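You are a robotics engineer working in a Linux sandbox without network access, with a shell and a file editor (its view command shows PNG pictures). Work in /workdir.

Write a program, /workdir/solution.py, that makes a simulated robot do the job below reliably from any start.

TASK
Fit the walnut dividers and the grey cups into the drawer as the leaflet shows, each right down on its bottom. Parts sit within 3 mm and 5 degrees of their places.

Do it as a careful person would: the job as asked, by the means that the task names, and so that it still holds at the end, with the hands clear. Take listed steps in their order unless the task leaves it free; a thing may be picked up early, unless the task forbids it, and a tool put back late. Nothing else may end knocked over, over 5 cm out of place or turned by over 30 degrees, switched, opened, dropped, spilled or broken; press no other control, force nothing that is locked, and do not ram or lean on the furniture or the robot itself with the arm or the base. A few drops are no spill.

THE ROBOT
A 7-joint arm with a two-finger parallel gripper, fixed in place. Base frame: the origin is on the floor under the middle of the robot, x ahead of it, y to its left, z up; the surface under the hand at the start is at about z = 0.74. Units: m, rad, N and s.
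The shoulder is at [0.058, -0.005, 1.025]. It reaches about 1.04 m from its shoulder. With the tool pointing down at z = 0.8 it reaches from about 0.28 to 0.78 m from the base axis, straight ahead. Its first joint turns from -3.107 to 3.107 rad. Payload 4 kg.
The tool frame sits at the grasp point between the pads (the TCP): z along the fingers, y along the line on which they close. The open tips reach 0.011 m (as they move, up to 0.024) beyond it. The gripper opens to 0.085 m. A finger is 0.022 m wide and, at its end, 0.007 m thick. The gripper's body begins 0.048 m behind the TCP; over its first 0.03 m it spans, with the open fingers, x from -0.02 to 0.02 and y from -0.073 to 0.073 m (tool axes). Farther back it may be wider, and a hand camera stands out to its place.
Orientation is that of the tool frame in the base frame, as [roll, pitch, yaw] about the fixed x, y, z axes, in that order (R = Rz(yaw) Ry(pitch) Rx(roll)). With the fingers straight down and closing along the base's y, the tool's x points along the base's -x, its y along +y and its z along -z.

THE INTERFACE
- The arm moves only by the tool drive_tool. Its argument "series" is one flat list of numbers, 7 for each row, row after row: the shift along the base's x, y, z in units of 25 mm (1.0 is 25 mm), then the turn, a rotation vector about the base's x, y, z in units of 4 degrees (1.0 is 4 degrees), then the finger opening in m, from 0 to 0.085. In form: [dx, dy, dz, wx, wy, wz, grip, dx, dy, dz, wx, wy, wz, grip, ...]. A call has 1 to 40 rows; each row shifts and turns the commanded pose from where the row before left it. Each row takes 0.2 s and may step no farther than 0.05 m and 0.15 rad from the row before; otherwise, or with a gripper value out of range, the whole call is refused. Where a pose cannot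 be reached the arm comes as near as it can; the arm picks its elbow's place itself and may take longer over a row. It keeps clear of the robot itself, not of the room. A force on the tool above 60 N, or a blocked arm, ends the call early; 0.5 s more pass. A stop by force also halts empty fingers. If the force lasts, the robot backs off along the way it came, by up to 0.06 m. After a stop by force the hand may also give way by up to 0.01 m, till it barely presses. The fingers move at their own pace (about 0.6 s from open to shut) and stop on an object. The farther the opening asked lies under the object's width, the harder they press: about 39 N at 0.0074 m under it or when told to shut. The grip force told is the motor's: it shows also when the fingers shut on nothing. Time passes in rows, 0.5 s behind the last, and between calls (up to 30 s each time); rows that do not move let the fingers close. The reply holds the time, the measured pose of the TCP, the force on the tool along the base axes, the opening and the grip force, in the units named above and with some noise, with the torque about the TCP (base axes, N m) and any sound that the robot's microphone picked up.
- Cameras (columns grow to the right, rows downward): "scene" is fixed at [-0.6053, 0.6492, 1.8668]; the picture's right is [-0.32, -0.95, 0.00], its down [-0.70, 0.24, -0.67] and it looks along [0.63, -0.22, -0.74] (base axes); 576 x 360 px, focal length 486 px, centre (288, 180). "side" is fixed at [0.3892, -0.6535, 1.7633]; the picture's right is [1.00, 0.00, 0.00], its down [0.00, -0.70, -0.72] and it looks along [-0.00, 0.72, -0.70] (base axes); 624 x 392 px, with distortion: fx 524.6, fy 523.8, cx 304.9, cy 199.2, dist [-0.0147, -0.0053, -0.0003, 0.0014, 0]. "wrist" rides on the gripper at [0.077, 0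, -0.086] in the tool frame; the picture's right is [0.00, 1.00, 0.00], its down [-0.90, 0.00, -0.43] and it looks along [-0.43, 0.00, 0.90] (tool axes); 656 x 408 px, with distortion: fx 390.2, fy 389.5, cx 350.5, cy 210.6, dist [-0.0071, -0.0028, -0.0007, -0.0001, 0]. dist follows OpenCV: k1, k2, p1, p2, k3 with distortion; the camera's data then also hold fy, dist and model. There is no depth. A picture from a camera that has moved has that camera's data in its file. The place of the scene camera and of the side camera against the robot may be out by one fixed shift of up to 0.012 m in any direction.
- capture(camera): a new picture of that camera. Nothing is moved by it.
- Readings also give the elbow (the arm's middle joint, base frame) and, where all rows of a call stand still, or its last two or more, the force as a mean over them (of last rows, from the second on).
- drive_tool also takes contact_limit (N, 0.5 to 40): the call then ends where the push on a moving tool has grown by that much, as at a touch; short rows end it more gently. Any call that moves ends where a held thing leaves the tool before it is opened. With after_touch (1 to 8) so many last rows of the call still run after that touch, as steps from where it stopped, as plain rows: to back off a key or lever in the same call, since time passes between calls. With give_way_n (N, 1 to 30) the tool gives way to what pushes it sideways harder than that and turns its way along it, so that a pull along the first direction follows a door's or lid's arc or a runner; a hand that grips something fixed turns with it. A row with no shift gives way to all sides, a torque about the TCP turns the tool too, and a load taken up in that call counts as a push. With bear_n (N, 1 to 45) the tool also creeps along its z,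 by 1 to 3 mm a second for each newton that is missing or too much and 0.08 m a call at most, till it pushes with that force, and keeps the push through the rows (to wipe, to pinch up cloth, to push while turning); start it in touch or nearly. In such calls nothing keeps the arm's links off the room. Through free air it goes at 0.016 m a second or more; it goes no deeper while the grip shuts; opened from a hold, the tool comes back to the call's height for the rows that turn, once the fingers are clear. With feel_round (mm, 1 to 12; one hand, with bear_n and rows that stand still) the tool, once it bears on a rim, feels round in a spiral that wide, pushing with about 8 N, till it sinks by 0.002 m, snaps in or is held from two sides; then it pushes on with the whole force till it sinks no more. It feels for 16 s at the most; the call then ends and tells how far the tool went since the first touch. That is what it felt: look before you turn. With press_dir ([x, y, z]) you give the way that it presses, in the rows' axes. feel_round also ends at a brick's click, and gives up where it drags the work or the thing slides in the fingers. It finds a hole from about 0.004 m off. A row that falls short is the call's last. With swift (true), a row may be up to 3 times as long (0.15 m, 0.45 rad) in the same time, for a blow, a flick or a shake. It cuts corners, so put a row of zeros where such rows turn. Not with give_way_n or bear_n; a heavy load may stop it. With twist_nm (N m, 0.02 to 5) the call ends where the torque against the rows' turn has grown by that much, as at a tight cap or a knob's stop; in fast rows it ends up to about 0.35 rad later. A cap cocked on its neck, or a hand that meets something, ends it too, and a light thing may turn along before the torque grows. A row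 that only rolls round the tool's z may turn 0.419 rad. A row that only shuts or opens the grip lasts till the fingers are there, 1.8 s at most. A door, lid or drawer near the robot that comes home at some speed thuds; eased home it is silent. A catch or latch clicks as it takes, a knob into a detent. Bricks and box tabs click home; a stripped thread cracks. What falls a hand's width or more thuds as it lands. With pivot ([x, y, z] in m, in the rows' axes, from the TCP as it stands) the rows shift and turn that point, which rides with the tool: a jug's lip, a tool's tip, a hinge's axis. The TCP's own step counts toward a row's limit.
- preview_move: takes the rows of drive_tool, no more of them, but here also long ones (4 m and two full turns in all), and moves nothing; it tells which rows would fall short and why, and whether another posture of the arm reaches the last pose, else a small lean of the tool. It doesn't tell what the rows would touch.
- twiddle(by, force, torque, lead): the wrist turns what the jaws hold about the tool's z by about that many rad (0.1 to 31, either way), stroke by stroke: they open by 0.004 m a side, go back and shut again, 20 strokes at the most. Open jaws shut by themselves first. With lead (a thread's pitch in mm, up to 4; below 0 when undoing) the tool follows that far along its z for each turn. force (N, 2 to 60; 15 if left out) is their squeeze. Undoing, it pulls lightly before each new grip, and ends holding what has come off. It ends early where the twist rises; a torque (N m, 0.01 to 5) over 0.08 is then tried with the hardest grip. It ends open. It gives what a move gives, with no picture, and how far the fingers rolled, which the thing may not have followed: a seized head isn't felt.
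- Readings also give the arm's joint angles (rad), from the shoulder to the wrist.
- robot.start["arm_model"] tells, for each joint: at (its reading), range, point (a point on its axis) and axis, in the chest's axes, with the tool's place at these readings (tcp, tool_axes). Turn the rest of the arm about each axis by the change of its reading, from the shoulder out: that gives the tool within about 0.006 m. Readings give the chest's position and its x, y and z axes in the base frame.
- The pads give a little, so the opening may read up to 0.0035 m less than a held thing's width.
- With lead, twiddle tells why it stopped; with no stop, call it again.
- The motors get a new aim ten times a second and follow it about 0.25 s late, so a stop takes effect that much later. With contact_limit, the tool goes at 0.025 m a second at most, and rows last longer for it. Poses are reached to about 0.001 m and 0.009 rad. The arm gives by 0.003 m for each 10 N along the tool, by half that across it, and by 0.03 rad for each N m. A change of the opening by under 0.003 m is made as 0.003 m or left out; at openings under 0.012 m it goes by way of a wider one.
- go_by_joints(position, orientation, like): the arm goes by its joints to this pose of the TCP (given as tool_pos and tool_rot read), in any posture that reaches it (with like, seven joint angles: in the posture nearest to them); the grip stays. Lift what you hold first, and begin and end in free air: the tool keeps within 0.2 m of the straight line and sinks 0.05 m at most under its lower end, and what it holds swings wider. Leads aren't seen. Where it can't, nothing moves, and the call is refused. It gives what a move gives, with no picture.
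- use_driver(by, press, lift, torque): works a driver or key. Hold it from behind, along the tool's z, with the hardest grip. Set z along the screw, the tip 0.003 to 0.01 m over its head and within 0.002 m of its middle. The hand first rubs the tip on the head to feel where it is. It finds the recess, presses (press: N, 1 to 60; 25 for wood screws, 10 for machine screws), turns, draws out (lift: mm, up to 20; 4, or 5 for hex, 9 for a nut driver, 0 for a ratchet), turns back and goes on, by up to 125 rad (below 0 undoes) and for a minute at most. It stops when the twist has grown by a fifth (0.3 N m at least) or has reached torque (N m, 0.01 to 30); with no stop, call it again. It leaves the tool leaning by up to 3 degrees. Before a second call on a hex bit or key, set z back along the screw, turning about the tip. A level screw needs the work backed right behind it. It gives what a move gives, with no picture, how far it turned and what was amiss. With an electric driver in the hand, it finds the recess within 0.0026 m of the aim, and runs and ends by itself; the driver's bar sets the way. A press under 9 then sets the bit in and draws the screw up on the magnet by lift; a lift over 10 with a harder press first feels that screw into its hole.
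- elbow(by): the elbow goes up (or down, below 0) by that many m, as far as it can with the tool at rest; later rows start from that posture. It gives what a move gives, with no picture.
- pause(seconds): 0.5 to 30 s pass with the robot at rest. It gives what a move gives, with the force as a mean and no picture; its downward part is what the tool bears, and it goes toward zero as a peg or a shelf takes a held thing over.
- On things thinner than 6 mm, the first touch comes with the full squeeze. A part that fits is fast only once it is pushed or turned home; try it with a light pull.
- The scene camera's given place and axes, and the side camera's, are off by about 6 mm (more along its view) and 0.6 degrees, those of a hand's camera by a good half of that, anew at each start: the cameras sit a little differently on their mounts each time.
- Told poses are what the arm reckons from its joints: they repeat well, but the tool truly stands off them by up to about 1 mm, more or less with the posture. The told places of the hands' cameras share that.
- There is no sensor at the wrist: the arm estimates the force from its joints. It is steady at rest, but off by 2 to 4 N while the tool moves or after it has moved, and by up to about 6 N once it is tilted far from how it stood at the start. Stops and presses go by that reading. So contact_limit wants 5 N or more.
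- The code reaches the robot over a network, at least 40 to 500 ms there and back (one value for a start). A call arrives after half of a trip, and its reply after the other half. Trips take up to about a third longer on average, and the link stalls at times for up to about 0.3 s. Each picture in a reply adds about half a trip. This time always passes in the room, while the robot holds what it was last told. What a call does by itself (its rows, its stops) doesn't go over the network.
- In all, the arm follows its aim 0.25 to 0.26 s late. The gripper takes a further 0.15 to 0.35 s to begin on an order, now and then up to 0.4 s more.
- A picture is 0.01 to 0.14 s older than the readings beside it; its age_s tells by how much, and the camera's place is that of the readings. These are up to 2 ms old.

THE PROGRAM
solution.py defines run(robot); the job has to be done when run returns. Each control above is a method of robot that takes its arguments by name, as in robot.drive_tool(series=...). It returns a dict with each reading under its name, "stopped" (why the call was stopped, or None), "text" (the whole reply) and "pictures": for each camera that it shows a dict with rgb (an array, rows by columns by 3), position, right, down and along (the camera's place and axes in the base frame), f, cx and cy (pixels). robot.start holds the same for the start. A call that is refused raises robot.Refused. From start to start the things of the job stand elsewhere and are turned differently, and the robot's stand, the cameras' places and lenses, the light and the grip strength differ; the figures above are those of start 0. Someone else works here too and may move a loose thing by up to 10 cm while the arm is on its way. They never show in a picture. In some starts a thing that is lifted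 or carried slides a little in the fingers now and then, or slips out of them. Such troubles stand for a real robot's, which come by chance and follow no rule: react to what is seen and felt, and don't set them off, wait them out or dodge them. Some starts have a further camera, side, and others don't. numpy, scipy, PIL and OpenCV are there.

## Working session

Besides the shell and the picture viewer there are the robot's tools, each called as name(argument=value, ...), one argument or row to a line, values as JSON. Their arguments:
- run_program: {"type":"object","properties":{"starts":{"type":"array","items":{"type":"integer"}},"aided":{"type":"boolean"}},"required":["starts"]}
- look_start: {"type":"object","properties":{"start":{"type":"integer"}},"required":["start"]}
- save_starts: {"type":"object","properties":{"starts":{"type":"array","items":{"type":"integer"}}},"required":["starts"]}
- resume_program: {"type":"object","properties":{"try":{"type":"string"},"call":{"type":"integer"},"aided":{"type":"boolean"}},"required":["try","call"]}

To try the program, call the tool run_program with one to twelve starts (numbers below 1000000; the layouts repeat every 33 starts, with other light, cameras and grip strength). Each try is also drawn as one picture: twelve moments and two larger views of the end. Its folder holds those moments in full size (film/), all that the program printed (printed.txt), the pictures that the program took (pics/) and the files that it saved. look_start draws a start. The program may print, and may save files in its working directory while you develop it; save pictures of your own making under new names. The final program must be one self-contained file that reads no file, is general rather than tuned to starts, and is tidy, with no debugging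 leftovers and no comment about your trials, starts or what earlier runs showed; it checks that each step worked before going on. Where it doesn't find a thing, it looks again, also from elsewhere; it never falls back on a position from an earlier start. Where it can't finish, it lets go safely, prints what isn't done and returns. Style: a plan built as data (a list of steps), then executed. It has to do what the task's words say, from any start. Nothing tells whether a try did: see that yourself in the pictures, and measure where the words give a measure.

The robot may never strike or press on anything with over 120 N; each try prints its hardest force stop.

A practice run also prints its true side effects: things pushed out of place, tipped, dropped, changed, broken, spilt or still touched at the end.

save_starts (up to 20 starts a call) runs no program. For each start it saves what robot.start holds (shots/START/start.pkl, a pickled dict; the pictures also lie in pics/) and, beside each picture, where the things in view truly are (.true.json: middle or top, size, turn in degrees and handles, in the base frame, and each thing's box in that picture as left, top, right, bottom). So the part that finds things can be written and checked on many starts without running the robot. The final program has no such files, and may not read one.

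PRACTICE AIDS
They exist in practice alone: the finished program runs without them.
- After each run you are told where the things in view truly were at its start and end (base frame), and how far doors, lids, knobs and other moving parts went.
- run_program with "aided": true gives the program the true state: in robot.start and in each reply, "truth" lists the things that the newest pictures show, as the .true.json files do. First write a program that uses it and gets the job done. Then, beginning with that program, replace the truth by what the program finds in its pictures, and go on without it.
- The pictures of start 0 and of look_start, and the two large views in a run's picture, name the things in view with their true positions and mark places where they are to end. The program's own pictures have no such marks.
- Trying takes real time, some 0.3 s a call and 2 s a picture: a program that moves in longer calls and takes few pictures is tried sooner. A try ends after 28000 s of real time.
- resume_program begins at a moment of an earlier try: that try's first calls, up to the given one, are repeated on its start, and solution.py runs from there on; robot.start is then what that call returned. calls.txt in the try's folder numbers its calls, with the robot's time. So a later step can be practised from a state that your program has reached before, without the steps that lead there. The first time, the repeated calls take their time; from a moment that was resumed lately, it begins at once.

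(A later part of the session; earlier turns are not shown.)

View /workdir/v/a.png

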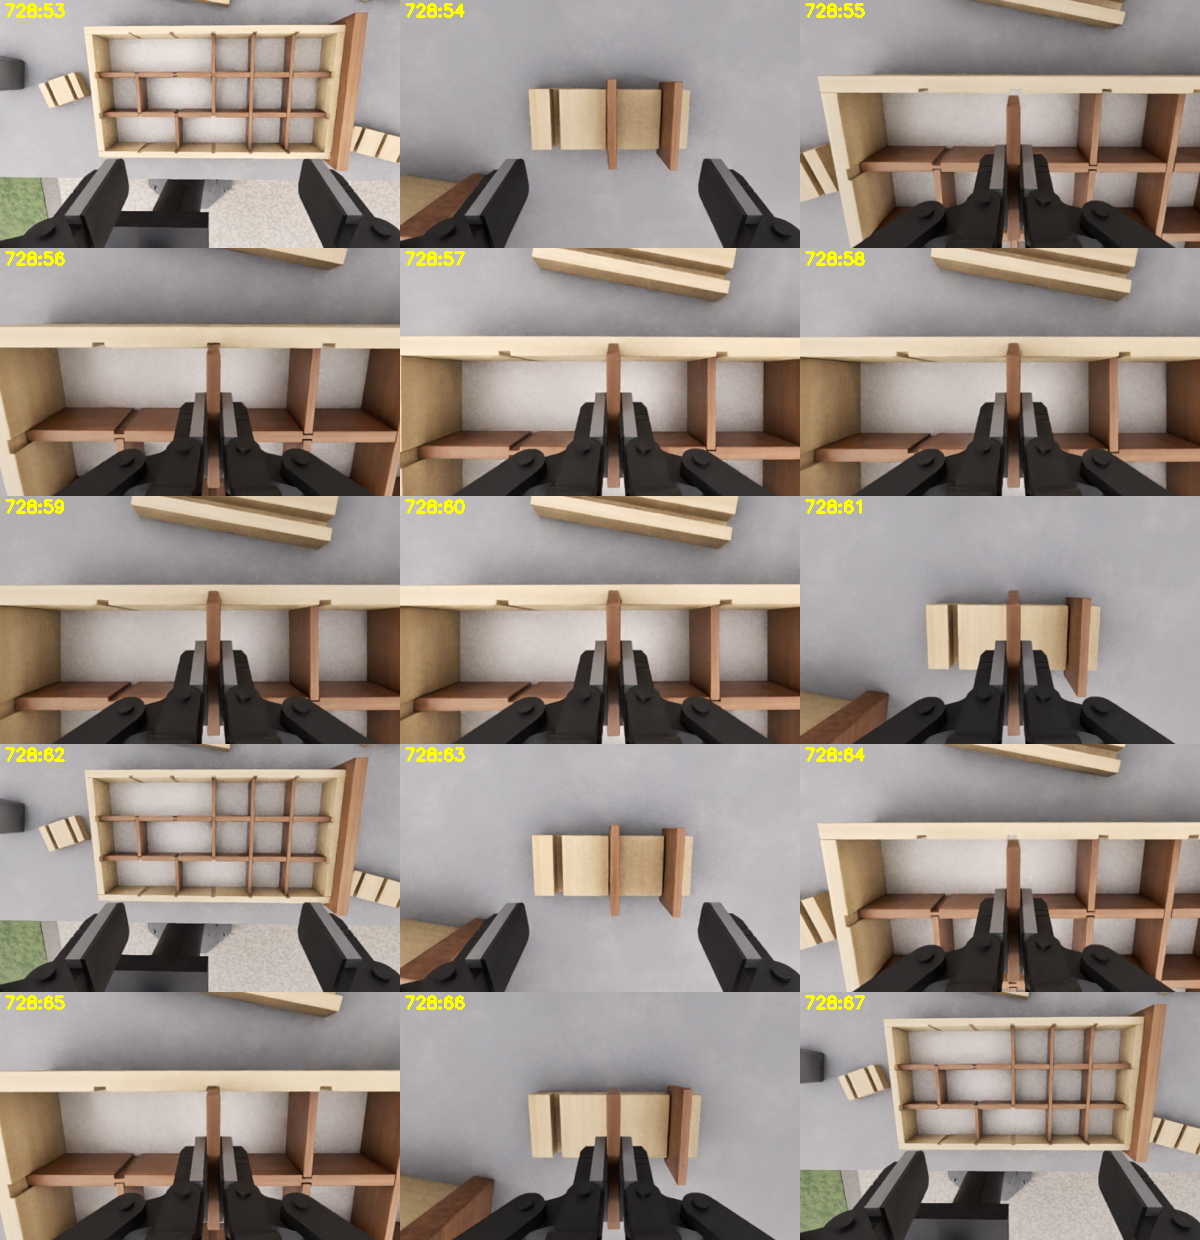

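```bash
cd /workdir/dev; python3 build.py rec.py; grep -n "note(" ../src/p4_job.py | cut -c1-220; sed -n '/^class Arm/,/^class Load/p' ../dev/clean_064.py | head -230
```

```text
256:        note("   hand", match, change / U, "SHIFT %.1f" % (along / MM) if along else "")
276:        note("   settle", match, change / U)
283:        note("   follow", match, swivel[4] / DEG, rival, slide[2] / MM)
344:        note("   drawer", found.match, untwist(inv(self.job.drawer @ self.seat) @ found.pose @ self.seat) / U, "ends", self.ends() / MM, true_part(self.arm.tool @ self.load.held))
366:            note("   settle", self.offset() / U)
379:        note("  push", ledge / MM, self.shift / MM, free, self.offset() / U, self.arm.force)
383:            note("  rub", pressed / MM, self.offset() / U, self.arm.force)
386:                note("  push on", free, self.offset() / U, self.arm.force)
408:            note("  FAILED", ledge / MM, "swivel", swivel / DEG, "held up", held_up)
424:            note("  sink", self.shift / MM, not self.arm.stopped, self.offset() / U, self.arm.force)
429:            note("  STUCK", self.ends() / MM)
487:        note("RIGHT", len(places), grasp and (grasp.cost, width_of(grasp.part.kind, grasp.grip) / MM, (grasp.part.pose @ grasp.grip)[:3, 2], (grasp.goal @ grasp.grip)[:3, 2], carry(inv(self.drawer), grasp.goal[:3, 3]
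517:                note("drawer", found.match, untwist(found.pose) / MM)
534:                note("calib", [(round(float(f.match), 2), f.count) for f in fits], untwist(correction) / U, untwist(self.drawer) / MM)
553:        note("survey", len(self.parts), len(self.blocks), [(p.kind[:2], *(carry(inv(self.drawer), p.pose[:3, 3])[:2] / MM).round().astype(int).tolist()) for p in self.parts])
586:        note("  refit", found.match, found.count, untwist(inv(block.pose) @ found.pose)[[0, 1, 5]] / U[[0, 1, 5]])
602:            note("LOCATED", kind, found.match, true_part(found.pose, solid.middle))
624:        note("PICK", part.kind, "tilt", np.degrees(np.arccos(np.clip(-tool[2, 2], -1, 1))), "roll", roll(tool) / DEG, "seen", found.match, found.count, untwist(inv(part.pose) @ found.pose) / U, true_part(found.pose))
644:        note("shut", arm.opening / MM, difference(tool, arm.tool) / U, arm.force, arm.squeeze)
683:            note("put down", across, height / MM, load.slid / MM, arm.force)
712:        note("DRAG", drag and (carry(inv(self.drawer), drag[0][:3, 3]) / MM, (np.array(drag[1]) @ self.drawer[:3, :3])[1:, :2].ravel() / MM))
747:            note("  PRESS", along, met, height / MM, arm.force, true_part(self.drawer @ seat_of(step)))
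791:                note("TROUBLE", str(trouble)[:100])
810:            note("TIDY", block.kind, shift / MM, tool is not None)
class Arm:
    """Moves the tool to poses, and keeps track of the pose that the arm was last told."""

    def __init__(self, robot):
        self.robot = robot
        self.read(robot.start)
        self.aim, self.grip = self.tool, WIDE_OPEN
        self.mount = inv(self.tool) @ camera_pose(robot.start["pictures"]["wrist"])

    def read(self, reply):
        self.tool = pose(*reply["tool_pos"])
        self.tool[:3, :3] = Rotation.from_euler("xyz", reply["tool_rot"]).as_matrix()
        self.force, self.squeeze = np.array(reply["wrist_force"]), reply["grasp_force"]
        self.opening, self.joints = reply["opening"], reply["joint angles"]
        self.short = next((reply[name] for name in reply if name.startswith("out of reach")), None)
        self.stopped = reply["stopped"] or self.short

    def drive(self, poses, **options):
        """One row for each pose. Tells whether all of them ran."""
        swings = 0
        while poses:
            way = [self.aim] + poses[:40]
            series = [float(v) for a, b in zip(way, way[1:])
                      for v in (*difference(a, b) / np.repeat([25 * MM, 4 * DEG], 3), self.grip)]
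            self.read(self.robot.drive_tool(series=series, **options))
            if not self.stopped:
                self.aim, poses = way[-1], poses[40:]
                continue
            row = int(np.clip(int((re.findall(r"row (\d+)", self.stopped) or [1])[0]), 1, len(way) - 1))
            self.aim = self.tool
            if "row's line" in self.stopped:
                line, gone = way[row][:3, 3] - way[row - 1][:3, 3], self.tool[:3, 3] - way[row - 1][:3, 3]
                self.aim = between(way[row - 1], way[row], np.clip(gone @ line / (line @ line + 1e-12), 0, 1))
                self.aim[2, 3] = self.tool[2, 3]
            cramped = "robot's body" in self.stopped
            if not (cramped or self.short) or swings == 4:
                return False
            swings += 1
            self.read(self.robot.elbow(by=-0.04 if cramped and self.joints[2] * self.joints[0] < 0 else 0.1))
            self.aim = self.tool
            poses = self.rows_to(way[row], 0.02) + poses[row:]
        return True

    def glide(self, poses):
        """Drives through free air and comes to rest."""
        if not self.drive(poses + poses[-1:]):
            raise Trouble(f"the arm was stopped on its way: {self.stopped}")

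    def anchor(self, like=None):
        """Tells the arm its aim as a whole pose, since stops leave the sum of the rows in doubt."""
        angles = Rotation.from_matrix(self.aim[:3, :3]).as_euler("xyz")
        with suppress(self.robot.Refused):
            self.read(self.robot.go_by_joints(position=self.aim[:3, 3].tolist(), orientation=angles.tolist(),
                                              like=like or self.joints))

    def set_elbow(self, target):
        """Keeps the elbow from drifting aside, and leans it away from the mast for work on the far left."""
        side, (_, shoulder, swing, elbow, _, wrist, last) = azimuth(self.aim), self.joints
        lean = float(np.clip(max(side, azimuth(target)) - 60 * DEG, 0, 0.6))
        if abs(swing + lean) > 0.3 or shoulder < 0:
            self.travel(raised(self.aim, max(0, CARRY - self.aim[2, 3])))
            self.anchor([side - lean, abs(shoulder), -lean, elbow, 0, wrist, last + wrap(roll(self.aim) - last)])

    def rows_to(self, target, step):
        count = rows_for(self.aim, target, step)
        return [between(self.aim, target, (n + 1) / count) for n in range(count)]

    def line(self, target, step=0.025, rest=0, **options):
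        return self.drive(self.rows_to(target, step) + [target] * rest, **options)

        self.grip = opening
        self.drive([self.aim] * 2)

    def travel(self, target, height=0.0, step=0.04):
        """Rises to the height, swings round the robot without winding up the wrist, and comes down."""
        ends = [raised(T, max(0, height - T[2, 3])) for T in (self.aim, target)]
        ends = [T if stretch(T) < 0.728 else within_reach(T, T[:3, 3], 0.728) for T in ends]
        rolls = [self.joints[6] + wrap(roll(ends[0]) - self.joints[6]), roll(ends[1])]
        polar = np.array([[azimuth(T), norm(T[:2, 3] - SHOULDER[:2]), T[2, 3], r] for T, r in zip(ends, rolls)])
        leans = [pose(yaw=-heading(T)) @ T for T in ends]
        fine = [between(self.aim, ends[0], s) for s in np.linspace(0, 1, 20)]
        for share in np.linspace(0, 1, 200):
            side, radius, z, turn = polar[0] + share * (polar[1] - polar[0])
            T = pose(yaw=side + turn) @ between(*leans, share)
            T[:3, 3] = SHOULDER[0] + radius * np.cos(side), SHOULDER[1] + radius * np.sin(side), z
            fine.append(pose(*(SHOULDER - carry(T, WRIST))[:2] * max(0, 1 - 0.728 / stretch(T))) @ T)
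        fine += [between(ends[1], target, s) for s in np.linspace(0, 1, 20)]
        changes = np.array([difference(a, b) for a, b in zip(fine, fine[1:])])
        way = np.r_[0, np.cumsum(np.maximum(norm(changes[:, :3], axis=1) / step, norm(changes[:, 3:], axis=1) / 0.14))]
        count = int(way[-1]) + 3
        speeds = np.minimum.reduce([np.ones(count), np.arange(1, count + 1) / 3, np.arange(count, 0, -1) / 3])
        marks = np.interp(np.cumsum(speeds) / speeds.sum() * way[-1], way, np.arange(len(fine)))
        poses = [between(fine[int(m)], fine[min(int(m) + 1, len(fine) - 1)], m % 1) for m in marks[:-1]]
        self.glide(poses + [target])

    def viewpoint(self, point, distance, like, up=8 * DEG):
        """The tool's pose, turned like the given one, for a picture that has the point so far up."""
        T = pose(*-like[:3, 3]) @ like
        T[:3, 3] = point - carry(T @ self.mount, distance * np.array([0, -np.sin(up), np.cos(up)]))
        return within_reach(T, point, 0.70, 0.36)

    def look(self):
        return View(self.robot.capture(camera="wrist")["pictures"]["wrist"], self.tool, self.mount, self.opening)

    def look_from(self, target):
        self.set_elbow(target)
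        try:
            self.travel(target, CARRY)
        except Trouble:
            if not self.short:
                raise
        return self.look()


# -------------------------------------------------------------------------- choosing a grasp

# grip: the tool's pose in the part's frame; goal: the part's next pose; spare: how far over the goal it is let go
Grasp = namedtuple("Grasp", "cost part grip goal spare", defaults=[0.0])


def seat_of(step, turn=0):
    return pose(step.x * MM, step.y * MM, FLOOR, (step.turn + turn) * DEG)


def width_of(kind, grip):
    return abs(grip[:3, 1]) @ np.ptp(KINDS[kind].solid.bounds, axis=1)


def jaws(part, grip):
    """The openings for going round a part, holding it and letting it go."""
    width = width_of(part.kind, grip)
    if width < 0.02:
        scooping = abs((part.pose @ grip)[2, 1]) > 0.9
        return 40 * MM if scooping else width + 8 * MM, 0.0, width + 8 * MM
    return tuple(width + np.array((14, -3, 6) if part.kind == "cup" else (10, -8, 6)) * MM)


def descent(across):
    """The steepest way down for fingers that close along this line."""
    way = across * across[2] - (0, 0, 1)
    return way / norm(way)


def has_room(tool, openings, bodies, margin=2.5 * MM):
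    """Whether the hand keeps clear of the bodies. Its tips may come very near to what is under them."""
    return all(gap(carry(raised(tool, 2 * MM), hand_points(opening)), bodies) > margin for opening in openings)


def apart_from(bodies, part, catalogue=KINDS):
    return [(solid, T) for solid, T in bodies
            if solid is not catalogue[part.kind].solid or norm(T[:3, 3] - part.pose[:3, 3]) > 10 * MM]


def grip_on(kind, side, tilt, bite):
    """The tool's pose in the part's frame, with the camera toward one side and tilted up on it."""
    tips = KINDS[kind].solid.bounds[2, 1] - bite * MM + 11 * MM * abs(np.sin(tilt))
    at_tips = pose(z=tips, yaw=side * DEG) @ pitched(-tilt) @ FINGERS_DOWN
    return at_tips @ pose(z=-tip_reach(width_of(kind, at_tips)))


def seating_grasps(step, part, drawer):
    """Grasps by the faces that take a standing part to its place. The fingers cannot follow a cup into its cell."""
    kind = KINDS[step.kind]
    for own in (0, 90) if step.kind == "cup" else (0,):
        turned = part._replace(pose=part.pose @ pose(yaw=own * DEG))
        for side, tilt, bite in lattice((0, 180), np.arange(-20, 51, 2) * DEG, kind.bites):
            grip = grip_on(step.kind, side, tilt, bite)
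            cost = abs(tilt) + max(0, -tilt) + 0.2 * DEG * (25 - bite) ** 1.5
            spare = (bite - 12) * MM if step.kind == "cup" else 0.0
            for turn in kind.turns:
                seat = drawer @ seat_of(step, turn)
                if stretch(raised(seat @ grip, spare + 0.1)) < 0.724:
                    yield Grasp(cost, turned, grip, seat, spare)


def loose_grips(part, bodies, tilts=range(-50, 71, 5)):
    """Cost and grip for the ways to take a part from above, however it lies, each as deep as there is room for."""
    solid, others = KINDS[part.kind].solid, apart_from(bodies, part)
    alongs = (0, -12, 12, -45, 45) if solid.size[0] > 0.1 else (0, -12, 12)
    for axis, side in lattice((0, 1, 2), (1, -1)):
        across, width = side * part.pose[:3, axis], solid.size[axis]
        if width > 0.07 or abs(across[2]) > 0.75:
            continue
        down, top = descent(across), np.eye(4)
        top[:3] = np.c_[np.cross(across, down), across, down, solid.surface(part.pose, down)]
        for tilt, along in lattice(tilts, alongs) * (DEG, MM):
            for depth in np.array([24, 18, 14, 11, 9, 8, 7, 6, 5, 4]) * MM:
                tips = top @ pose(along, 0, depth - 11 * MM * abs(np.sin(tilt))) @ pitched(tilt)
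                tool = tips @ pose(z=-tip_reach(width))
                grip = inv(part.pose) @ tool
                if has_room(tool, [width], others) and has_room(tool, jaws(part, grip)[:1], bodies):
                    yield 2 * abs(across[2]) + abs(along) / 0.03 + 6 * MM / depth, part, grip
                    break


def on_the_front(kind, y):
    """A divider's pose in the drawer's frame when it lies flat on the walnut front, its top edge jutting inward."""
    x, z = BOARD.bounds[0, 0] + 4 * MM + PLATE / 2, FRONT + KINDS[kind].solid.size[1] / 2
    return pose(x, y, z, -np.pi / 2) @ rolled(np.pi / 2)


def scooping_grips(part, drawer):
    """Grips by the faces on a divider that lies on the front. The lower finger tips it up as they shut."""
    off = inv(drawer @ on_the_front(part.kind, 0)) @ part.pose
    if off[2, 2] > 0.99 and norm(off[1:3, 3]) < 5 * MM:
        tipped = part._replace(pose=about(drawer @ pose(BOARD.bounds[0, 1], 0, FRONT), pitched(22 * DEG)) @ part.pose)
        for side, tilt in lattice((0, 180), (0, 20 * DEG, 40 * DEG)):
            yield tilt, tipped, grip_on(part.kind, side, tilt, 17)


def free_spots(drawer, bodies):
    """The three handiest places on the table that have room for a cup."""
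    spots = [drawer @ pose(x, y) for x, y in lattice(np.arange(-0.44, 0.45, 0.055), np.arange(-0.08, 0.21, 0.055))]
    spots = [pose(*T[:3, 3], azimuth(T)) for T in spots if gap(carry(T, [(0, 0, 0.08)]), bodies) > 0.079]
    return sorted(spots, key=lambda T: abs(norm(T[:2, 3] - SHOULDER[:2]) - 0.53) + 0.1 * abs(azimuth(T)))[:3]


def righting_grasps(part, places, drawer, bodies):
    """Grasps that stand a part up in one of the places.

    At a higher cost they only bring it to where it can be taken better: a divider flat on the front,
    a cup on its side with its mouth neither toward the robot nor away from it.
    """
    solid, others = KINDS[part.kind].solid, apart_from(bodies, part)
    turns = solid.turnings({"cup": "O", "short divider": "D2"}.get(part.kind, "C2"))
    turns = [turn for turn in turns if part.kind != "cup" or turn[2, 2] + abs(turn[1, 2]) > 0.5]
    goals, scoops = [(0.0, place) for place in places], list(scooping_grips(part, drawer))
    if part.kind != "cup" and not scoops:
        goals += [(4 - 5 * y, drawer @ on_the_front(part.kind, y)) for y in (0.04, 0, -0.04)]
```

run_program(
  starts=[728,700],
  aided=true,
)

```text
start 728: the program ran to its end; ended at 828 s after 401 calls; force stops 0; side effects: none; picture: runs/066_start728/film.png
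truly, at the start (base frame, m): long divider middle [0.649, -0.095, 0.77], turned -100.0 degrees; long divider middle [0.689, -0.103, 0.77], turned -100.0 degrees; notched crossbar middle [0.464, 0.165, 0.77], turned -72.0 degrees; notched crossbar middle [0.477, 0.125, 0.77], turned -72.0 degrees; short divider middle [0.376, -0.426, 0.77], turned -105.0 degrees; short divider middle [0.364, -0.469, 0.77], turned -105.0 degrees; short divider middle [0.353, -0.513, 0.77], turned -105.0 degrees; short divider middle [0.655, -0.424, 0.77], turned -81.0 degrees; short divider middle [0.663, -0.469, 0.77], turned -81.0 degrees; short divider middle [0.67, -0.513, 0.77], turned -81.0 degrees; square cup middle [0.404, 0.379, 0.769], turned 91.0 degrees; square cup middle [0.505, 0.257, 0.769], turned 79.0 degrees; square cup middle [0.734, 0.229, 0.769], turned -63.0 degrees; narrow slotted block middle [0.47, 0.145, 0.751], turned -72.0 degrees; grooved drawer middle [0.465, -0.155, 0.786], turned -90.0 degrees; long slotted block middle [0.669, -0.099, 0.751], turned -10.0 degrees
truly, at the end (base frame, m): long divider middle [0.499, -0.145, 0.771], turned -90.0 degrees; long divider middle [0.43, -0.145, 0.771], turned -90.0 degrees; notched crossbar middle [0.465, -0.211, 0.771], turned -90.0 degrees; notched crossbar middle [0.465, -0.277, 0.771], turned -90.0 degrees; short divider middle [0.465, -0.146, 0.771], turned -90.0 degrees; short divider middle [0.465, -0.013, 0.771], turned -90.0 degrees; short divider middle [0.396, -0.079, 0.771], turned -90.0 degrees; short divider middle [0.535, -0.145, 0.771], turned -90.0 degrees; short divider middle [0.534, -0.079, 0.771], turned -90.0 degrees; short divider middle [0.534, -0.013, 0.771], turned -90.0 degrees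; square cup middle [0.535, -0.244, 0.778], turned 0.0 degrees; square cup middle [0.397, -0.246, 0.778], turned 90.0 degrees; square cup middle [0.466, -0.31, 0.778], turned -179.0 degrees; grooved drawer middle [0.465, -0.155, 0.786], turned -90.0 degrees; wide slotted block middle [0.364, -0.47, 0.751], turned -105.0 degrees; wide slotted block middle [0.662, -0.466, 0.751], turned -79.0 degrees
Setback with a short divider of panel 5: the short divider does not go in.
Setback with a short divider of panel 5: the short divider does not go in.
Setback with a short divider of panel 5: the short divider does not go in.
Setback with a short divider of panel 5: the short divider does not go in.

start 700: the program ran to its end; ended at 673 s after 334 calls; force stops 0; side effects: none; picture: runs/066_start700/film.png
truly, at the start (base frame, m): long divider middle [0.641, -0.159, 0.77], turned -91.0 degrees; long divider middle [0.681, -0.16, 0.77], turned -91.0 degrees; notched crossbar middle [0.564, 0.181, 0.77], turned -105.0 degrees; notched crossbar middle [0.553, 0.141, 0.77], turned -105.0 degrees; short divider middle [0.376, -0.423, 0.77], turned -76.0 degrees; short divider middle [0.387, -0.466, 0.77], turned -76.0 degrees; short divider middle [0.398, -0.51, 0.77], turned -76.0 degrees; short divider middle [0.661, -0.461, 0.77], turned -116.0 degrees; short divider middle [0.642, -0.501, 0.77], turned -116.0 degrees; short divider middle [0.623, -0.542, 0.77], turned -116.0 degrees; square cup middle [0.372, 0.19, 0.769], turned 117.0 degrees; square cup middle [0.45, 0.29, 0.769], turned 104.0 degrees; square cup middle [0.685, 0.299, 0.769], turned 89.0 degrees; narrow slotted block middle [0.559, 0.161, 0.751], turned -105.0 degrees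; grooved drawer middle [0.465, -0.155, 0.786], turned -90.0 degrees; long slotted block middle [0.661, -0.16, 0.751], turned -1.0 degrees
truly, at the end (base frame, m): long divider middle [0.5, -0.145, 0.771], turned -90.0 degrees; long divider middle [0.431, -0.145, 0.771], turned -90.0 degrees; notched crossbar middle [0.465, -0.211, 0.771], turned -90.0 degrees; notched crossbar middle [0.465, -0.277, 0.771], turned -90.0 degrees; short divider middle [0.465, -0.013, 0.771], turned -90.0 degrees; short divider middle [0.465, -0.145, 0.771], turned -90.0 degrees; short divider middle [0.396, -0.079, 0.771], turned -90.0 degrees; short divider middle [0.534, -0.145, 0.771], turned -90.0 degrees; short divider middle [0.535, -0.079, 0.771], turned -90.0 degrees; short divider middle [0.534, -0.013, 0.771], turned -90.0 degrees; square cup middle [0.396, -0.243, 0.778], turned 90.0 degrees; square cup middle [0.534, -0.244, 0.778], turned 90.0 degrees; square cup middle [0.464, -0.311, 0.778], turned 0.0 degrees; grooved drawer middle [0.465, -0.155, 0.786], turned -90.0 degrees; wide slotted block middle [0.386, -0.467, 0.751], turned -75.0 degrees; long slotted block middle [0.66, -0.16, 0.751], turned -1.0 degrees
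Setback with a short divider of panel 5: the short divider does not go in.
```

```bash
cd /workdir; cp dev/clean_064.py solution.py; cd runs; awk '/MARK 7 /,/MARK 10 /' 066_start728/log.txt | cut -c1-200 | head -150
```

```text
#182 p43 MARK 7 call 182 t 376.4
#184 p44 PICK short divider tilt 4.02 roll 44.83 seen 0.88 96 [ 0.07  0.49  0.02  0.03 -0.04  0.69] TRUE short d=[-0.6  0.2  0.1] tilt 0/0 z [ 8. 52.]
#187 p44 shut 6.0 [ 0.1  -0.1  -0.83 -0.07 -0.14 -0.15] [2.3 0.4 0.1] 27.6
#190 p45    hand 1.0 [-0.19  0.01 -0.14 -0.    0.12 -0.11] 
#190 p45    drawer 0.9 [ 0.12 -0.14 -0.68 -0.    0.17  0.03] ends [97.62 97.75] TRUE short d=[-0.7 -0.2  0.3] tilt 0/0 z [ 99. 143.]
#192 p45    settle [-0.68 -0.02 64.05 -0.13  0.11 -0.02]
#193 p45   push 68.0 [-0.6 -0. ] True [-0.18  0.19 55.15 -0.13  0.11 -0.02] [ 2.1 -0.1  1.4]
#194 p46    follow 0.95 -0.03 0.95 0.2
#194 p46    drawer 0.89 [ 0.14 -0.06 -0.04 -0.02  0.06 -0.02] ends [63.7 63.6] TRUE short d=[-0.1 -0.   0. ] tilt 0/0 z [ 64. 108.]
#195 p46   push 52.5 [0. 0.] True [ 0.05  0.16 39.39 -0.11  0.02 -0.  ] [1.  0.3 0.7]
#196 p47    follow 0.87 0.24 0.89 -0.1
#196 p47    drawer 0.87 [-0.24  0.02 -0.14 -0.03  0.07 -0.  ] ends [48.04 47.74] TRUE short d=[-0.5  0.1  0.8] tilt 0/0 z [49. 93.]
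#197 p47   sink [0. 0.] True [ 0.24  0.1   0.24 -0.08  0.19 -0.  ] [-0.6  0.7  4.3]
#201 p47   !! drive_tool stopped in row 16: the force on the tool changed by as much as was asked []
#201 p47   PRESS 0 True 0.17 [0.9 1.1 1.2] TRUE short d=[0.8 0.3 0.4] tilt 0/0 z [ 9. 53.]
#202 p47 MARK 8 call 202 t 416.7
#204 p48 PICK short divider tilt 11.96 roll 47.14 seen 0.89 93 [-0.54  0.02 -0.17 -0.01 -0.01  0.65] TRUE short d=[ 0.3 -0.6 -0.4] tilt 0/0 z [ 8. 52.]
#207 p48 shut 6.0 [-0.32  0.29 -0.14 -0.05  0.05 -0.13] [1.1 0.9 0.7] 27.2
#210 p49    hand 0.97 [-0.04 -0.03  0.32  0.01  0.01  0.01] 
#210 p49    drawer 0.9 [-0.14  0.17  0.39  0.03 -0.02  0.02] ends [98.38 98.25] TRUE short d=[-0.3 -0.3 -0.3] tilt 0/0 z [ 98. 142.]
#212 p49    settle [-0.38 -0.2  63.72 -0.27  0.14  0.16]
#213 p49   push 68.0 [-0.6 -0. ] True [-0.57 -0.28 54.72 -0.27  0.14  0.16] [-0.1  0.5  1.1]
#214 p50    follow 0.92 -0.23 0.92 -0.68
#214 p50    drawer 0.88 [ 0.17 -0.4  -0.22  0.01 -0.03 -0.01] ends [63.17 63.28] TRUE short d=[-0.6  0.2 -0.6] tilt 0/0 z [ 63. 108.]
#215 p50   push 52.5 [0. 0.] True [ 0.54  0.3  39.37  0.05 -0.34  0.13] [ 1.3  0.4 -0.6]
#216 p51    follow 0.98 9.07 0.96 -0.01
#216 p51    drawer 0.86 [-0.04  0.17  0.38  0.01  0.02 -0.05] ends [52.88 43.09] TRUE short d=[-0.2  0.2  0.1] tilt 0/9 z [48. 92.]
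#216 p51   FAILED 52.5 swivel 8.83 held up -1.0
#216 p51 TROUBLE the short divider does not go in
#222 p52   !! drive_tool stopped in row 15: the force on the tool changed by as much as was asked []
#222 p52 put down 0 3.55 0.0 [1.6 0.5 0.1]
#226 p53 drawer 0.94 [  465.41  -145.47   739.87    -0.44    -2.36 -1569.56]
#228 p54 PICK short divider tilt 12.0 roll 47.68 seen 0.95 89 [ 0.08  0.02 -0.15 -0.05 -0.01  0.55] TRUE short d=[ 0.4  0.  -0.3] tilt 0/0 z [ 8. 52.]
#231 p54 shut 6.0 [ 0.48  0.46 -0.39 -0.05  0.03 -0.05] [ 0.9 -0.7  1.3] 27.4
#234 p55    hand 1.0 [-0.01  0.03 -0.58  0.   -0.03 -0.05] 
#234 p55    drawer 0.91 [-0.13 -0.38  0.18 -0.1   0.04 -0.05] ends [98.06 98.08] TRUE short d=[ 0.4  0.4 -0.1] tilt 0/0 z [ 98. 142.]
#236 p55    settle [-0.13 -0.06 64.29  0.07 -0.05  0.04]
#237 p55   push 68.0 [-0.6 -0. ] True [-0.13  0.06 55.09  0.07 -0.05  0.04] [ 0.5 -0.6  0.8]
#238 p56    follow 0.97 0.03 0.97 0.17
#238 p56    drawer 0.86 [ 0.16  0.2   0.18 -0.06  0.02  0.02] ends [63.57 63.6 ] TRUE short d=[-0.1 -0.4 -0.8] tilt 0/0 z [ 63. 107.]
#239 p56   push 52.5 [0. 0.] True [-0.11 -0.06 39.11  0.12 -0.05  0.02] [ 0.4 -0.1  0.4]
#240 p57    follow 1.0 9.69 0.83 0.82
#240 p57    drawer 0.84 [-0.07  0.05  0.24 -0.01 -0.01  0.  ] ends [53.31 42.51] TRUE short d=[0.2 0.5 0.1] tilt 0/10 z [48. 92.]
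#240 p57   FAILED 52.5 swivel 9.72 held up -1.0
#240 p57 TROUBLE the short divider does not go in
#246 p58   !! drive_tool stopped in row 14: the force on the tool changed by as much as was asked []
#246 p58 put down 0 4.47 0.0 [0.8 0.3 0.8]
#250 p59 drawer 0.92 [  464.82  -145.84   739.69    -0.6     -1.07 -1569.92]
#252 p60 PICK short divider tilt 12.0 roll 48.17 seen 0.81 93 [-1.12  0.75 -0.18 -0.03  0.    0.08] TRUE short d=[-0.5 -0.7 -0.1] tilt 0/0 z [ 8. 52.]
#255 p60 shut 6.0 [ 0.45  0.    0.09  0.07 -0.08 -0.11] [ 1.1 -1.4 -0.4] 27.5
#258 p61    hand 0.93 [-0.02 -0.01 -0.87  0.   -0.06 -0.07] 
#258 p61    drawer 0.89 [ 0.33  0.49  0.3  -0.09  0.08 -0.04] ends [98.55 98.42] TRUE short d=[ 0.3 -0.2  0.5] tilt 0/0 z [ 99. 143.]
#260 p61    settle [-0.49  0.23 64.31  0.   -0.3   0.01]
#261 p61   push 68.0 [-0.6 -0. ] True [-0.48 -0.46 54.71  0.13 -0.3   0.04] [ 1.5 -0.4 -0.4]
#262 p62    follow 0.95 0.2 0.97 0.88
#262 p62    drawer 0.89 [ 0.23 -0.18  0.    0.01 -0.01  0.01] ends [63.15 63.26] TRUE short d=[-0.6 -0.3  0.5] tilt 0/0 z [ 64. 108.]
#263 p62   push 52.5 [0. 0.] True [-0.07 -0.15 39.41 -0.01 -0.09  0.  ] [ 0.1 -1.  -0.5]
#264 p63    follow 1.0 7.97 0.87 0.33
#264 p63    drawer 0.82 [-0.12  0.03  0.25  0.   -0.02 -0.02] ends [52.52 43.68] TRUE short d=[ 0.1 -0.5  0.8] tilt 0/8 z [48. 93.]
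#264 p63   FAILED 52.5 swivel 8.17 held up -1.0
#264 p63 TROUBLE the short divider does not go in
#270 p64   !! drive_tool stopped in row 15: the force on the tool changed by as much as was asked []
#270 p64 put down 0 3.09 0.0 [0.1 0.2 0.3]
#274 p65 drawer 0.92 [  465.14  -145.24   739.73    -0.49    -1.48 -1570.41]
#276 p66 PICK short divider tilt 12.0 roll 48.16 seen 0.95 91 [ 0.74  0.31 -0.1  -0.04 -0.01  0.94] TRUE short d=[-0.  -0.1  0. ] tilt 0/0 z [ 8. 52.]
#279 p66 shut 6.0 [ 0.07  0.38  0.19  0.06  0.04 -0.25] [-0.6 -0.1  0.8] 27.9
#282 p67    hand 0.93 [ 0.03 -0.02  0.12  0.   -0.13 -0.01] 
#282 p67    drawer 0.92 [-0.06 -0.14  0.46 -0.03  0.01  0.04] ends [98.37 98.18] TRUE short d=[ 0.5  0.2 -0.3] tilt 0/0 z [ 98. 142.]
#284 p67    settle [-0.58  0.27 64.01  0.06  0.15  0.16]
#285 p67   push 68.0 [-0.6 -0. ] True [-0.68 -0.02 54.61  0.06  0.15  0.16] [0.7 0.6 0.1]
#286 p68    follow 0.95 -0.17 0.95 -0.35
#286 p68    drawer 0.9 [ 0.06 -0.25 -0.24 -0.06 -0.01  0.  ] ends [63.1  63.13] TRUE short d=[0.5 0.4 0.4] tilt 0/0 z [ 64. 108.]
#287 p68   push 52.5 [0. 0.] True [ 0.24  0.09 39.06  0.12 -0.01  0.16] [0.9 0.  0.8]
#288 p69    follow 1.0 9.6 0.89 -0.18
#288 p69    drawer 0.89 [ 0.21  0.21  0.44 -0.01  0.04 -0.02] ends [53.16 42.41] TRUE short d=[0.1 0.5 0.3] tilt 0/10 z [48. 92.]
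#288 p69   FAILED 52.5 swivel 9.42 held up -1.0
#288 p69 TROUBLE the short divider does not go in
#294 p70   !! drive_tool stopped in row 15: the force on the tool changed by as much as was asked []
#294 p70 put down 0 4.12 0.0 [0.2 0.1 1.1]
#298 p71 drawer 0.92 [  465.54  -145.15   739.79     0.68    -1.66 -1570.37]
#300 p72 PICK short divider tilt 12.0 roll 48.78 seen 0.92 93 [ 0.25  0.34 -0.13 -0.04 -0.    0.24] TRUE short d=[-0.1  0.1  0.1] tilt 0/0 z [ 8. 52.]
#303 p72 shut 6.0 [-0.05  0.21 -0.07 -0.05  0.02 -0.09] [0.6 0.1 0.9] 27.7
#306 p73    hand 0.82 [-0.49 -0.01  0.29  0.01 -0.26  0.03] 
#306 p73    drawer 0.92 [-0.59 -0.4   0.2  -0.08  0.08 -0.02] ends [97.85 97.86] TRUE short d=[-0.8 -0.4  0.1] tilt 1/0 z [ 98. 143.]
#308 p73    settle [-0.25  0.22 63.76  0.06 -0.2   0.13]
#309 p73   push 68.0 [-0.6 -0. ] True [-0.14  0.33 55.27  0.06 -0.2   0.13] [ 0.8 -0.6  0.2]
#310 p74    follow 0.91 -0.43 0.93 -0.39
#310 p74    drawer 0.91 [ 0.29  0.13  1.11 -0.02 -0.   -0.01] ends [63.42 64.12] TRUE short d=[-0.8  0.1 -1. ] tilt 1/1 z [ 63. 107.]
#311 p74   push 52.5 [0. 0.] True [ 0.08 -0.09 38.85  0.08 -0.62  0.14] [ 1.1 -0.1  1.2]
#312 p75    follow 0.94 0.47 0.94 0.04
#312 p75    drawer 0.88 [ 0.09 -0.13 -0.37  0.01 -0.02  0.01] ends [47.27 47.43] TRUE short d=[-1.1  0.4  0.3] tilt 0/0 z [48. 93.]
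#313 p75   sink [0. 0.] True [ 0.45  0.21 -0.6   0.07  0.1   0.13] [ 0.7 -0.7  5.1]
#317 p75   !! drive_tool stopped in row 17: the force on the tool changed by as much as was asked []
#317 p75   PRESS 0 True -0.55 [ 0.4 -0.4  0.4] TRUE short d=[-0.3  0.5 -0.4] tilt 0/0 z [ 9. 53.]
#318 p75 MARK 9 call 318 t 654.2
#320 p76 PICK short divider tilt 21.96 roll 49.64 seen 0.87 95 [ 1.18  2.86 -0.09  0.02  0.    2.12] TRUE short d=[0.2 0.4 0.3] tilt 0/0 z [ 8. 52.]
#323 p76 shut 6.0 [-0.18  0.35 -0.14 -0.12  0.1   0.15] [-0.1 -0.3  0.1] 28.0
#326 p77    hand 0.96 [-0.06 -0.06 -0.12 -0.    0.03  0.1 ] 
#326 p77    drawer 0.93 [ 0.11 -0.17 -0.12 -0.04  0.01 -0.11] ends [99.04 98.8 ] TRUE short d=[-0.7  0.1  0.2] tilt 0/0 z [100. 144.]
#328 p77    settle [-0.96 -0.33 64.33  0.04  0.2   0.22]
#329 p77   push 68.0 [-0.6 -0. ] True [-0.54  0.33 54.34  0.04  0.2  -0.24] [ 0.1  0.4 -0.2]
#330 p78    follow 1.0 0.3 1.0 0.09
#330 p78    drawer 0.86 [-0.21  0.38 -0.21 -0.04  0.02  0.07] ends [63.11 62.55] TRUE short d=[-0.   0.2  0.4] tilt 0/1 z [ 64. 108.]
#331 p78   push 52.5 [0. 0.] True [-0.16 -0.35 39.24  0.08  0.48 -0.31] [ 0.5 -0.1  1.1]
#332 p79    follow 0.98 0.02 0.98 -0.12
#332 p79    drawer 0.86 [-0.03 -0.27 -0.12 -0.06  0.02  0.02] ends [48.02 47.46] TRUE short d=[-0.3  0.5  0.7] tilt 0/1 z [49. 93.]
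#333 p79   sink [0. 0.] True [ 0.61  0.75 -0.32  0.14  0.37 -0.21] [0.2 0.5 7.2]
#337 p79   !! drive_tool stopped in row 17: the force on the tool changed by as much as was asked []
#337 p79   PRESS 0 True -0.09 [ 0.9 -0.9  1. ] TRUE short d=[-0.2  0.5  0.1] tilt 0/0 z [ 9. 53.]
#338 p79 MARK 10 call 338 t 696.0
```

```bash
cd /workdir/runs; awk '/MARK 7 /,/MARK 10 /' 066_start700/log.txt | cut -c1-200 | grep -v "follow\|hand" | head -60
```

```text
#187 p43 MARK 7 call 187 t 373.8
#189 p44 PICK short divider tilt 7.94 roll 11.69 seen 0.9 94 [ 0.24  0.2  -0.14 -0.01 -0.03  0.93] TRUE short d=[-0.2 -0.8 -0.5] tilt 0/0 z [ 8. 52.]
#192 p44 shut 6.1 [-0.51  0.81  0.13 -0.01 -0.12 -0.22] [ 2.6 -0.8  1.6] 29.1
#195 p45    drawer 0.89 [ 0.22  0.1  -0.07  0.13  0.17  0.02] ends [98.48 98.86] TRUE short d=[-0.2  0.1 -1. ] tilt 1/0 z [ 98. 143.]
#197 p45    settle [-0.1  -0.08 64.29 -0.07  0.07 -0.05]
#198 p45   push 68.0 [-0.6 -0. ] True [-0.49  0.21 54.59 -0.07  0.07 -0.05] [ 2.6 -0.8  0.6]
#199 p46    drawer 0.91 [-0.21  0.03 -0.23 -0.04  0.09 -0.12] ends [63.06 63.13] TRUE short d=[ 0.4  0.1 -0.3] tilt 0/0 z [ 63. 107.]
#200 p46   push 52.5 [0. 0.] True [-0.39  0.24 39.43 -0.03 -0.15  0.08] [ 1.8 -0.8  1.4]
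#201 p47    drawer 0.91 [-0.07 -0.12  0.46 -0.04  0.05  0.02] ends [47.88 47.97] TRUE short d=[ 0.5  0.  -0.9] tilt 0/0 z [47. 91.]
#202 p47   sink [0. 0.] True [ 0.67 -0.07  0.47 -0.04 -0.18  0.05] [ 2.2 -0.8  5.7]
#206 p47   !! drive_tool stopped in row 17: the force on the tool changed by as much as was asked []
#206 p47   PRESS 0 True 0.25 [ 2.7 -1.4  0.3] TRUE short d=[0.2 0.4 0.1] tilt 0/0 z [ 9. 53.]
#207 p47 MARK 8 call 207 t 414.6
#209 p48 PICK short divider tilt 9.96 roll 15.36 seen 0.85 94 [ 0.15  0.07 -0.03  0.01 -0.03 -0.28] TRUE short d=[ 0.1 -0.2 -0.7] tilt 0/0 z [ 8. 52.]
#212 p48 shut 6.1 [-0.14  0.    0.24 -0.01  0.34  0.15] [ 1.7 -0.2  0.9] 28.3
#215 p49    drawer 0.91 [ 0.22 -0.04 -0.41  0.02 -0.03  0.07] ends [98.48 98.2 ] TRUE short d=[-0.2 -0.3  0.3] tilt 0/0 z [ 98. 143.]
#217 p49    settle [-0.39 -0.38 63.58 -0.06 -0.12 -0.22]
#218 p49   push 68.0 [-0.6 -0. ] True [-0.97 -0.27 54.28 -0.06 -0.12 -0.16] [ 2.7 -0.6  0.3]
#219 p50    drawer 0.87 [-0.03 -0.04 -0.21 -0.04 -0.08 -0.01] ends [62.66 62.91] TRUE short d=[-0.2  0.6  0.2] tilt 0/0 z [ 63. 107.]
#220 p50   push 52.5 [0. 0.] True [ 0.19 -0.24 38.8  -0.02 -0.14 -0.21] [ 1.  -2.6  0. ]
#221 p51    drawer 0.83 [ 0.03  0.03  0.2   0.02 -0.01 -0.04] ends [47.17 47.42] TRUE short d=[-0.2  0.6 -0.1] tilt 0/0 z [47. 91.]
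#222 p51   !! drive_tool stopped in row 19: the force on the tool changed by as much as was asked []
#222 p51   sink [0. 0.] False [ 0.44 -0.13  0.6  -0.04 -0.21 -0.11] [ 2.6 -0.7  1.5]
#226 p51   !! drive_tool stopped in row 18: the force on the tool changed by as much as was asked []
#226 p51   PRESS 0 True 0.44 [ 2.6 -1.6  1.8] TRUE short d=[1.  0.4 0.5] tilt 0/0 z [ 9. 53.]
#227 p51 MARK 9 call 227 t 454.3
#229 p52 PICK short divider tilt 11.96 roll 18.24 seen 0.96 91 [ 0.96  0.21  0.05 -0.    0.    0.01] TRUE short d=[-0.8  0.4 -0.7] tilt 0/0 z [ 8. 52.]
#232 p52 shut 6.1 [ 0.36 -0.14 -0.06 -0.09  0.03  0.14] [ 1.5 -1.9  0.8] 28.8
#235 p53    drawer 0.92 [ 0.34 -0.01  0.33 -0.04 -0.01 -0.01] ends [98.66 98.61] TRUE short d=[-0.3  0.2 -0.5] tilt 0/0 z [ 98. 142.]
#237 p53    settle [-0.2   0.13 64.    0.17  0.05 -0.12]
#238 p53   push 68.0 [-0.6 -0. ] True [-0.39  0.25 54.7   0.17  0.05 -0.12] [ 1.7 -0.9  1.7]
#239 p54    drawer 0.86 [-0.11  0.02 -0.11 -0.01 -0.06  0.01] ends [63.1 63.3] TRUE short d=[-0.1  0.2 -0.4] tilt 0/0 z [ 63. 107.]
#240 p54   push 52.5 [0. 0.] True [ 0.38  0.15 39.51  0.18 -0.12 -0.13] [ 1.9 -1.5  0.8]
#241 p55    drawer 0.89 [-0.18 -0.03  0.03 -0.01 -0.02  0.03] ends [56.73 40.83] TRUE short d=[ 0.6  0.3 -1.1] tilt 0/14 z [47. 91.]
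#241 p55   FAILED 52.5 swivel 14.16 held up -1.0
#241 p55 TROUBLE the short divider does not go in
#247 p56   !! drive_tool stopped in row 14: the force on the tool changed by as much as was asked []
#247 p56 put down 0 6.19 0.0 [ 2.  -0.2  0.8]
#251 p57 drawer 0.92 [  465.03  -144.86   739.7      0.02    -0.79 -1570.42]
#253 p58 PICK short divider tilt 12.0 roll 18.36 seen 0.84 91 [ 2.13  0.   -0.02 -0.   -0.    0.5 ] TRUE short d=[-0.6  0.4 -0.7] tilt 0/0 z [ 8. 52.]
#256 p58 shut 6.1 [-0.1  -0.36 -0.04 -0.01 -0.09  0.04] [ 2.8 -0.4  0.3] 28.5
#259 p59    drawer 0.9 [ 0.08 -0.66  0.02 -0.06  0.02 -0.05] ends [97.97 97.85] TRUE short d=[-0.1  0.3  0.1] tilt 0/0 z [ 97. 142.]
#261 p59    settle [-0.48  0.4  64.1   0.15  0.09  0.08]
#262 p59   push 68.0 [-0.6 -0. ] True [-0.82  0.21 54.19  0.15  0.15  0.08] [ 1.3 -1.7  0.5]
#263 p60    drawer 0.87 [-0.24 -0.09  0.17  0.01 -0.01  0.02] ends [62.8  62.58] TRUE short d=[-0.3  0.3 -0.7] tilt 0/0 z [ 62. 106.]
#264 p60   push 52.5 [0. 0.] True [ 0.46  0.02 39.02  0.13  0.15  0.06] [ 2.2 -2.7  2.1]
#265 p61    drawer 0.92 [ 0.37 -0.07  0.14 -0.02 -0.    0.01] ends [47.64 47.41] TRUE short d=[-0.3  0.6 -0.7] tilt 0/0 z [47. 91.]
#266 p61   !! drive_tool stopped in row 19: the force on the tool changed by as much as was asked []
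#266 p61   sink [0. 0.] False [0.46 0.53 0.89 0.15 0.2  0.05] [ 1.4 -0.9  1.8]
#270 p61   !! drive_tool stopped in row 17: the force on the tool changed by as much as was asked []
#270 p61   PRESS 0 True 0.18 [1.7 0.2 2.4] TRUE short d=[-0.2  0.6  0.2] tilt 0/0 z [ 9. 53.]
#271 p61 MARK 10 call 271 t 544.0
```

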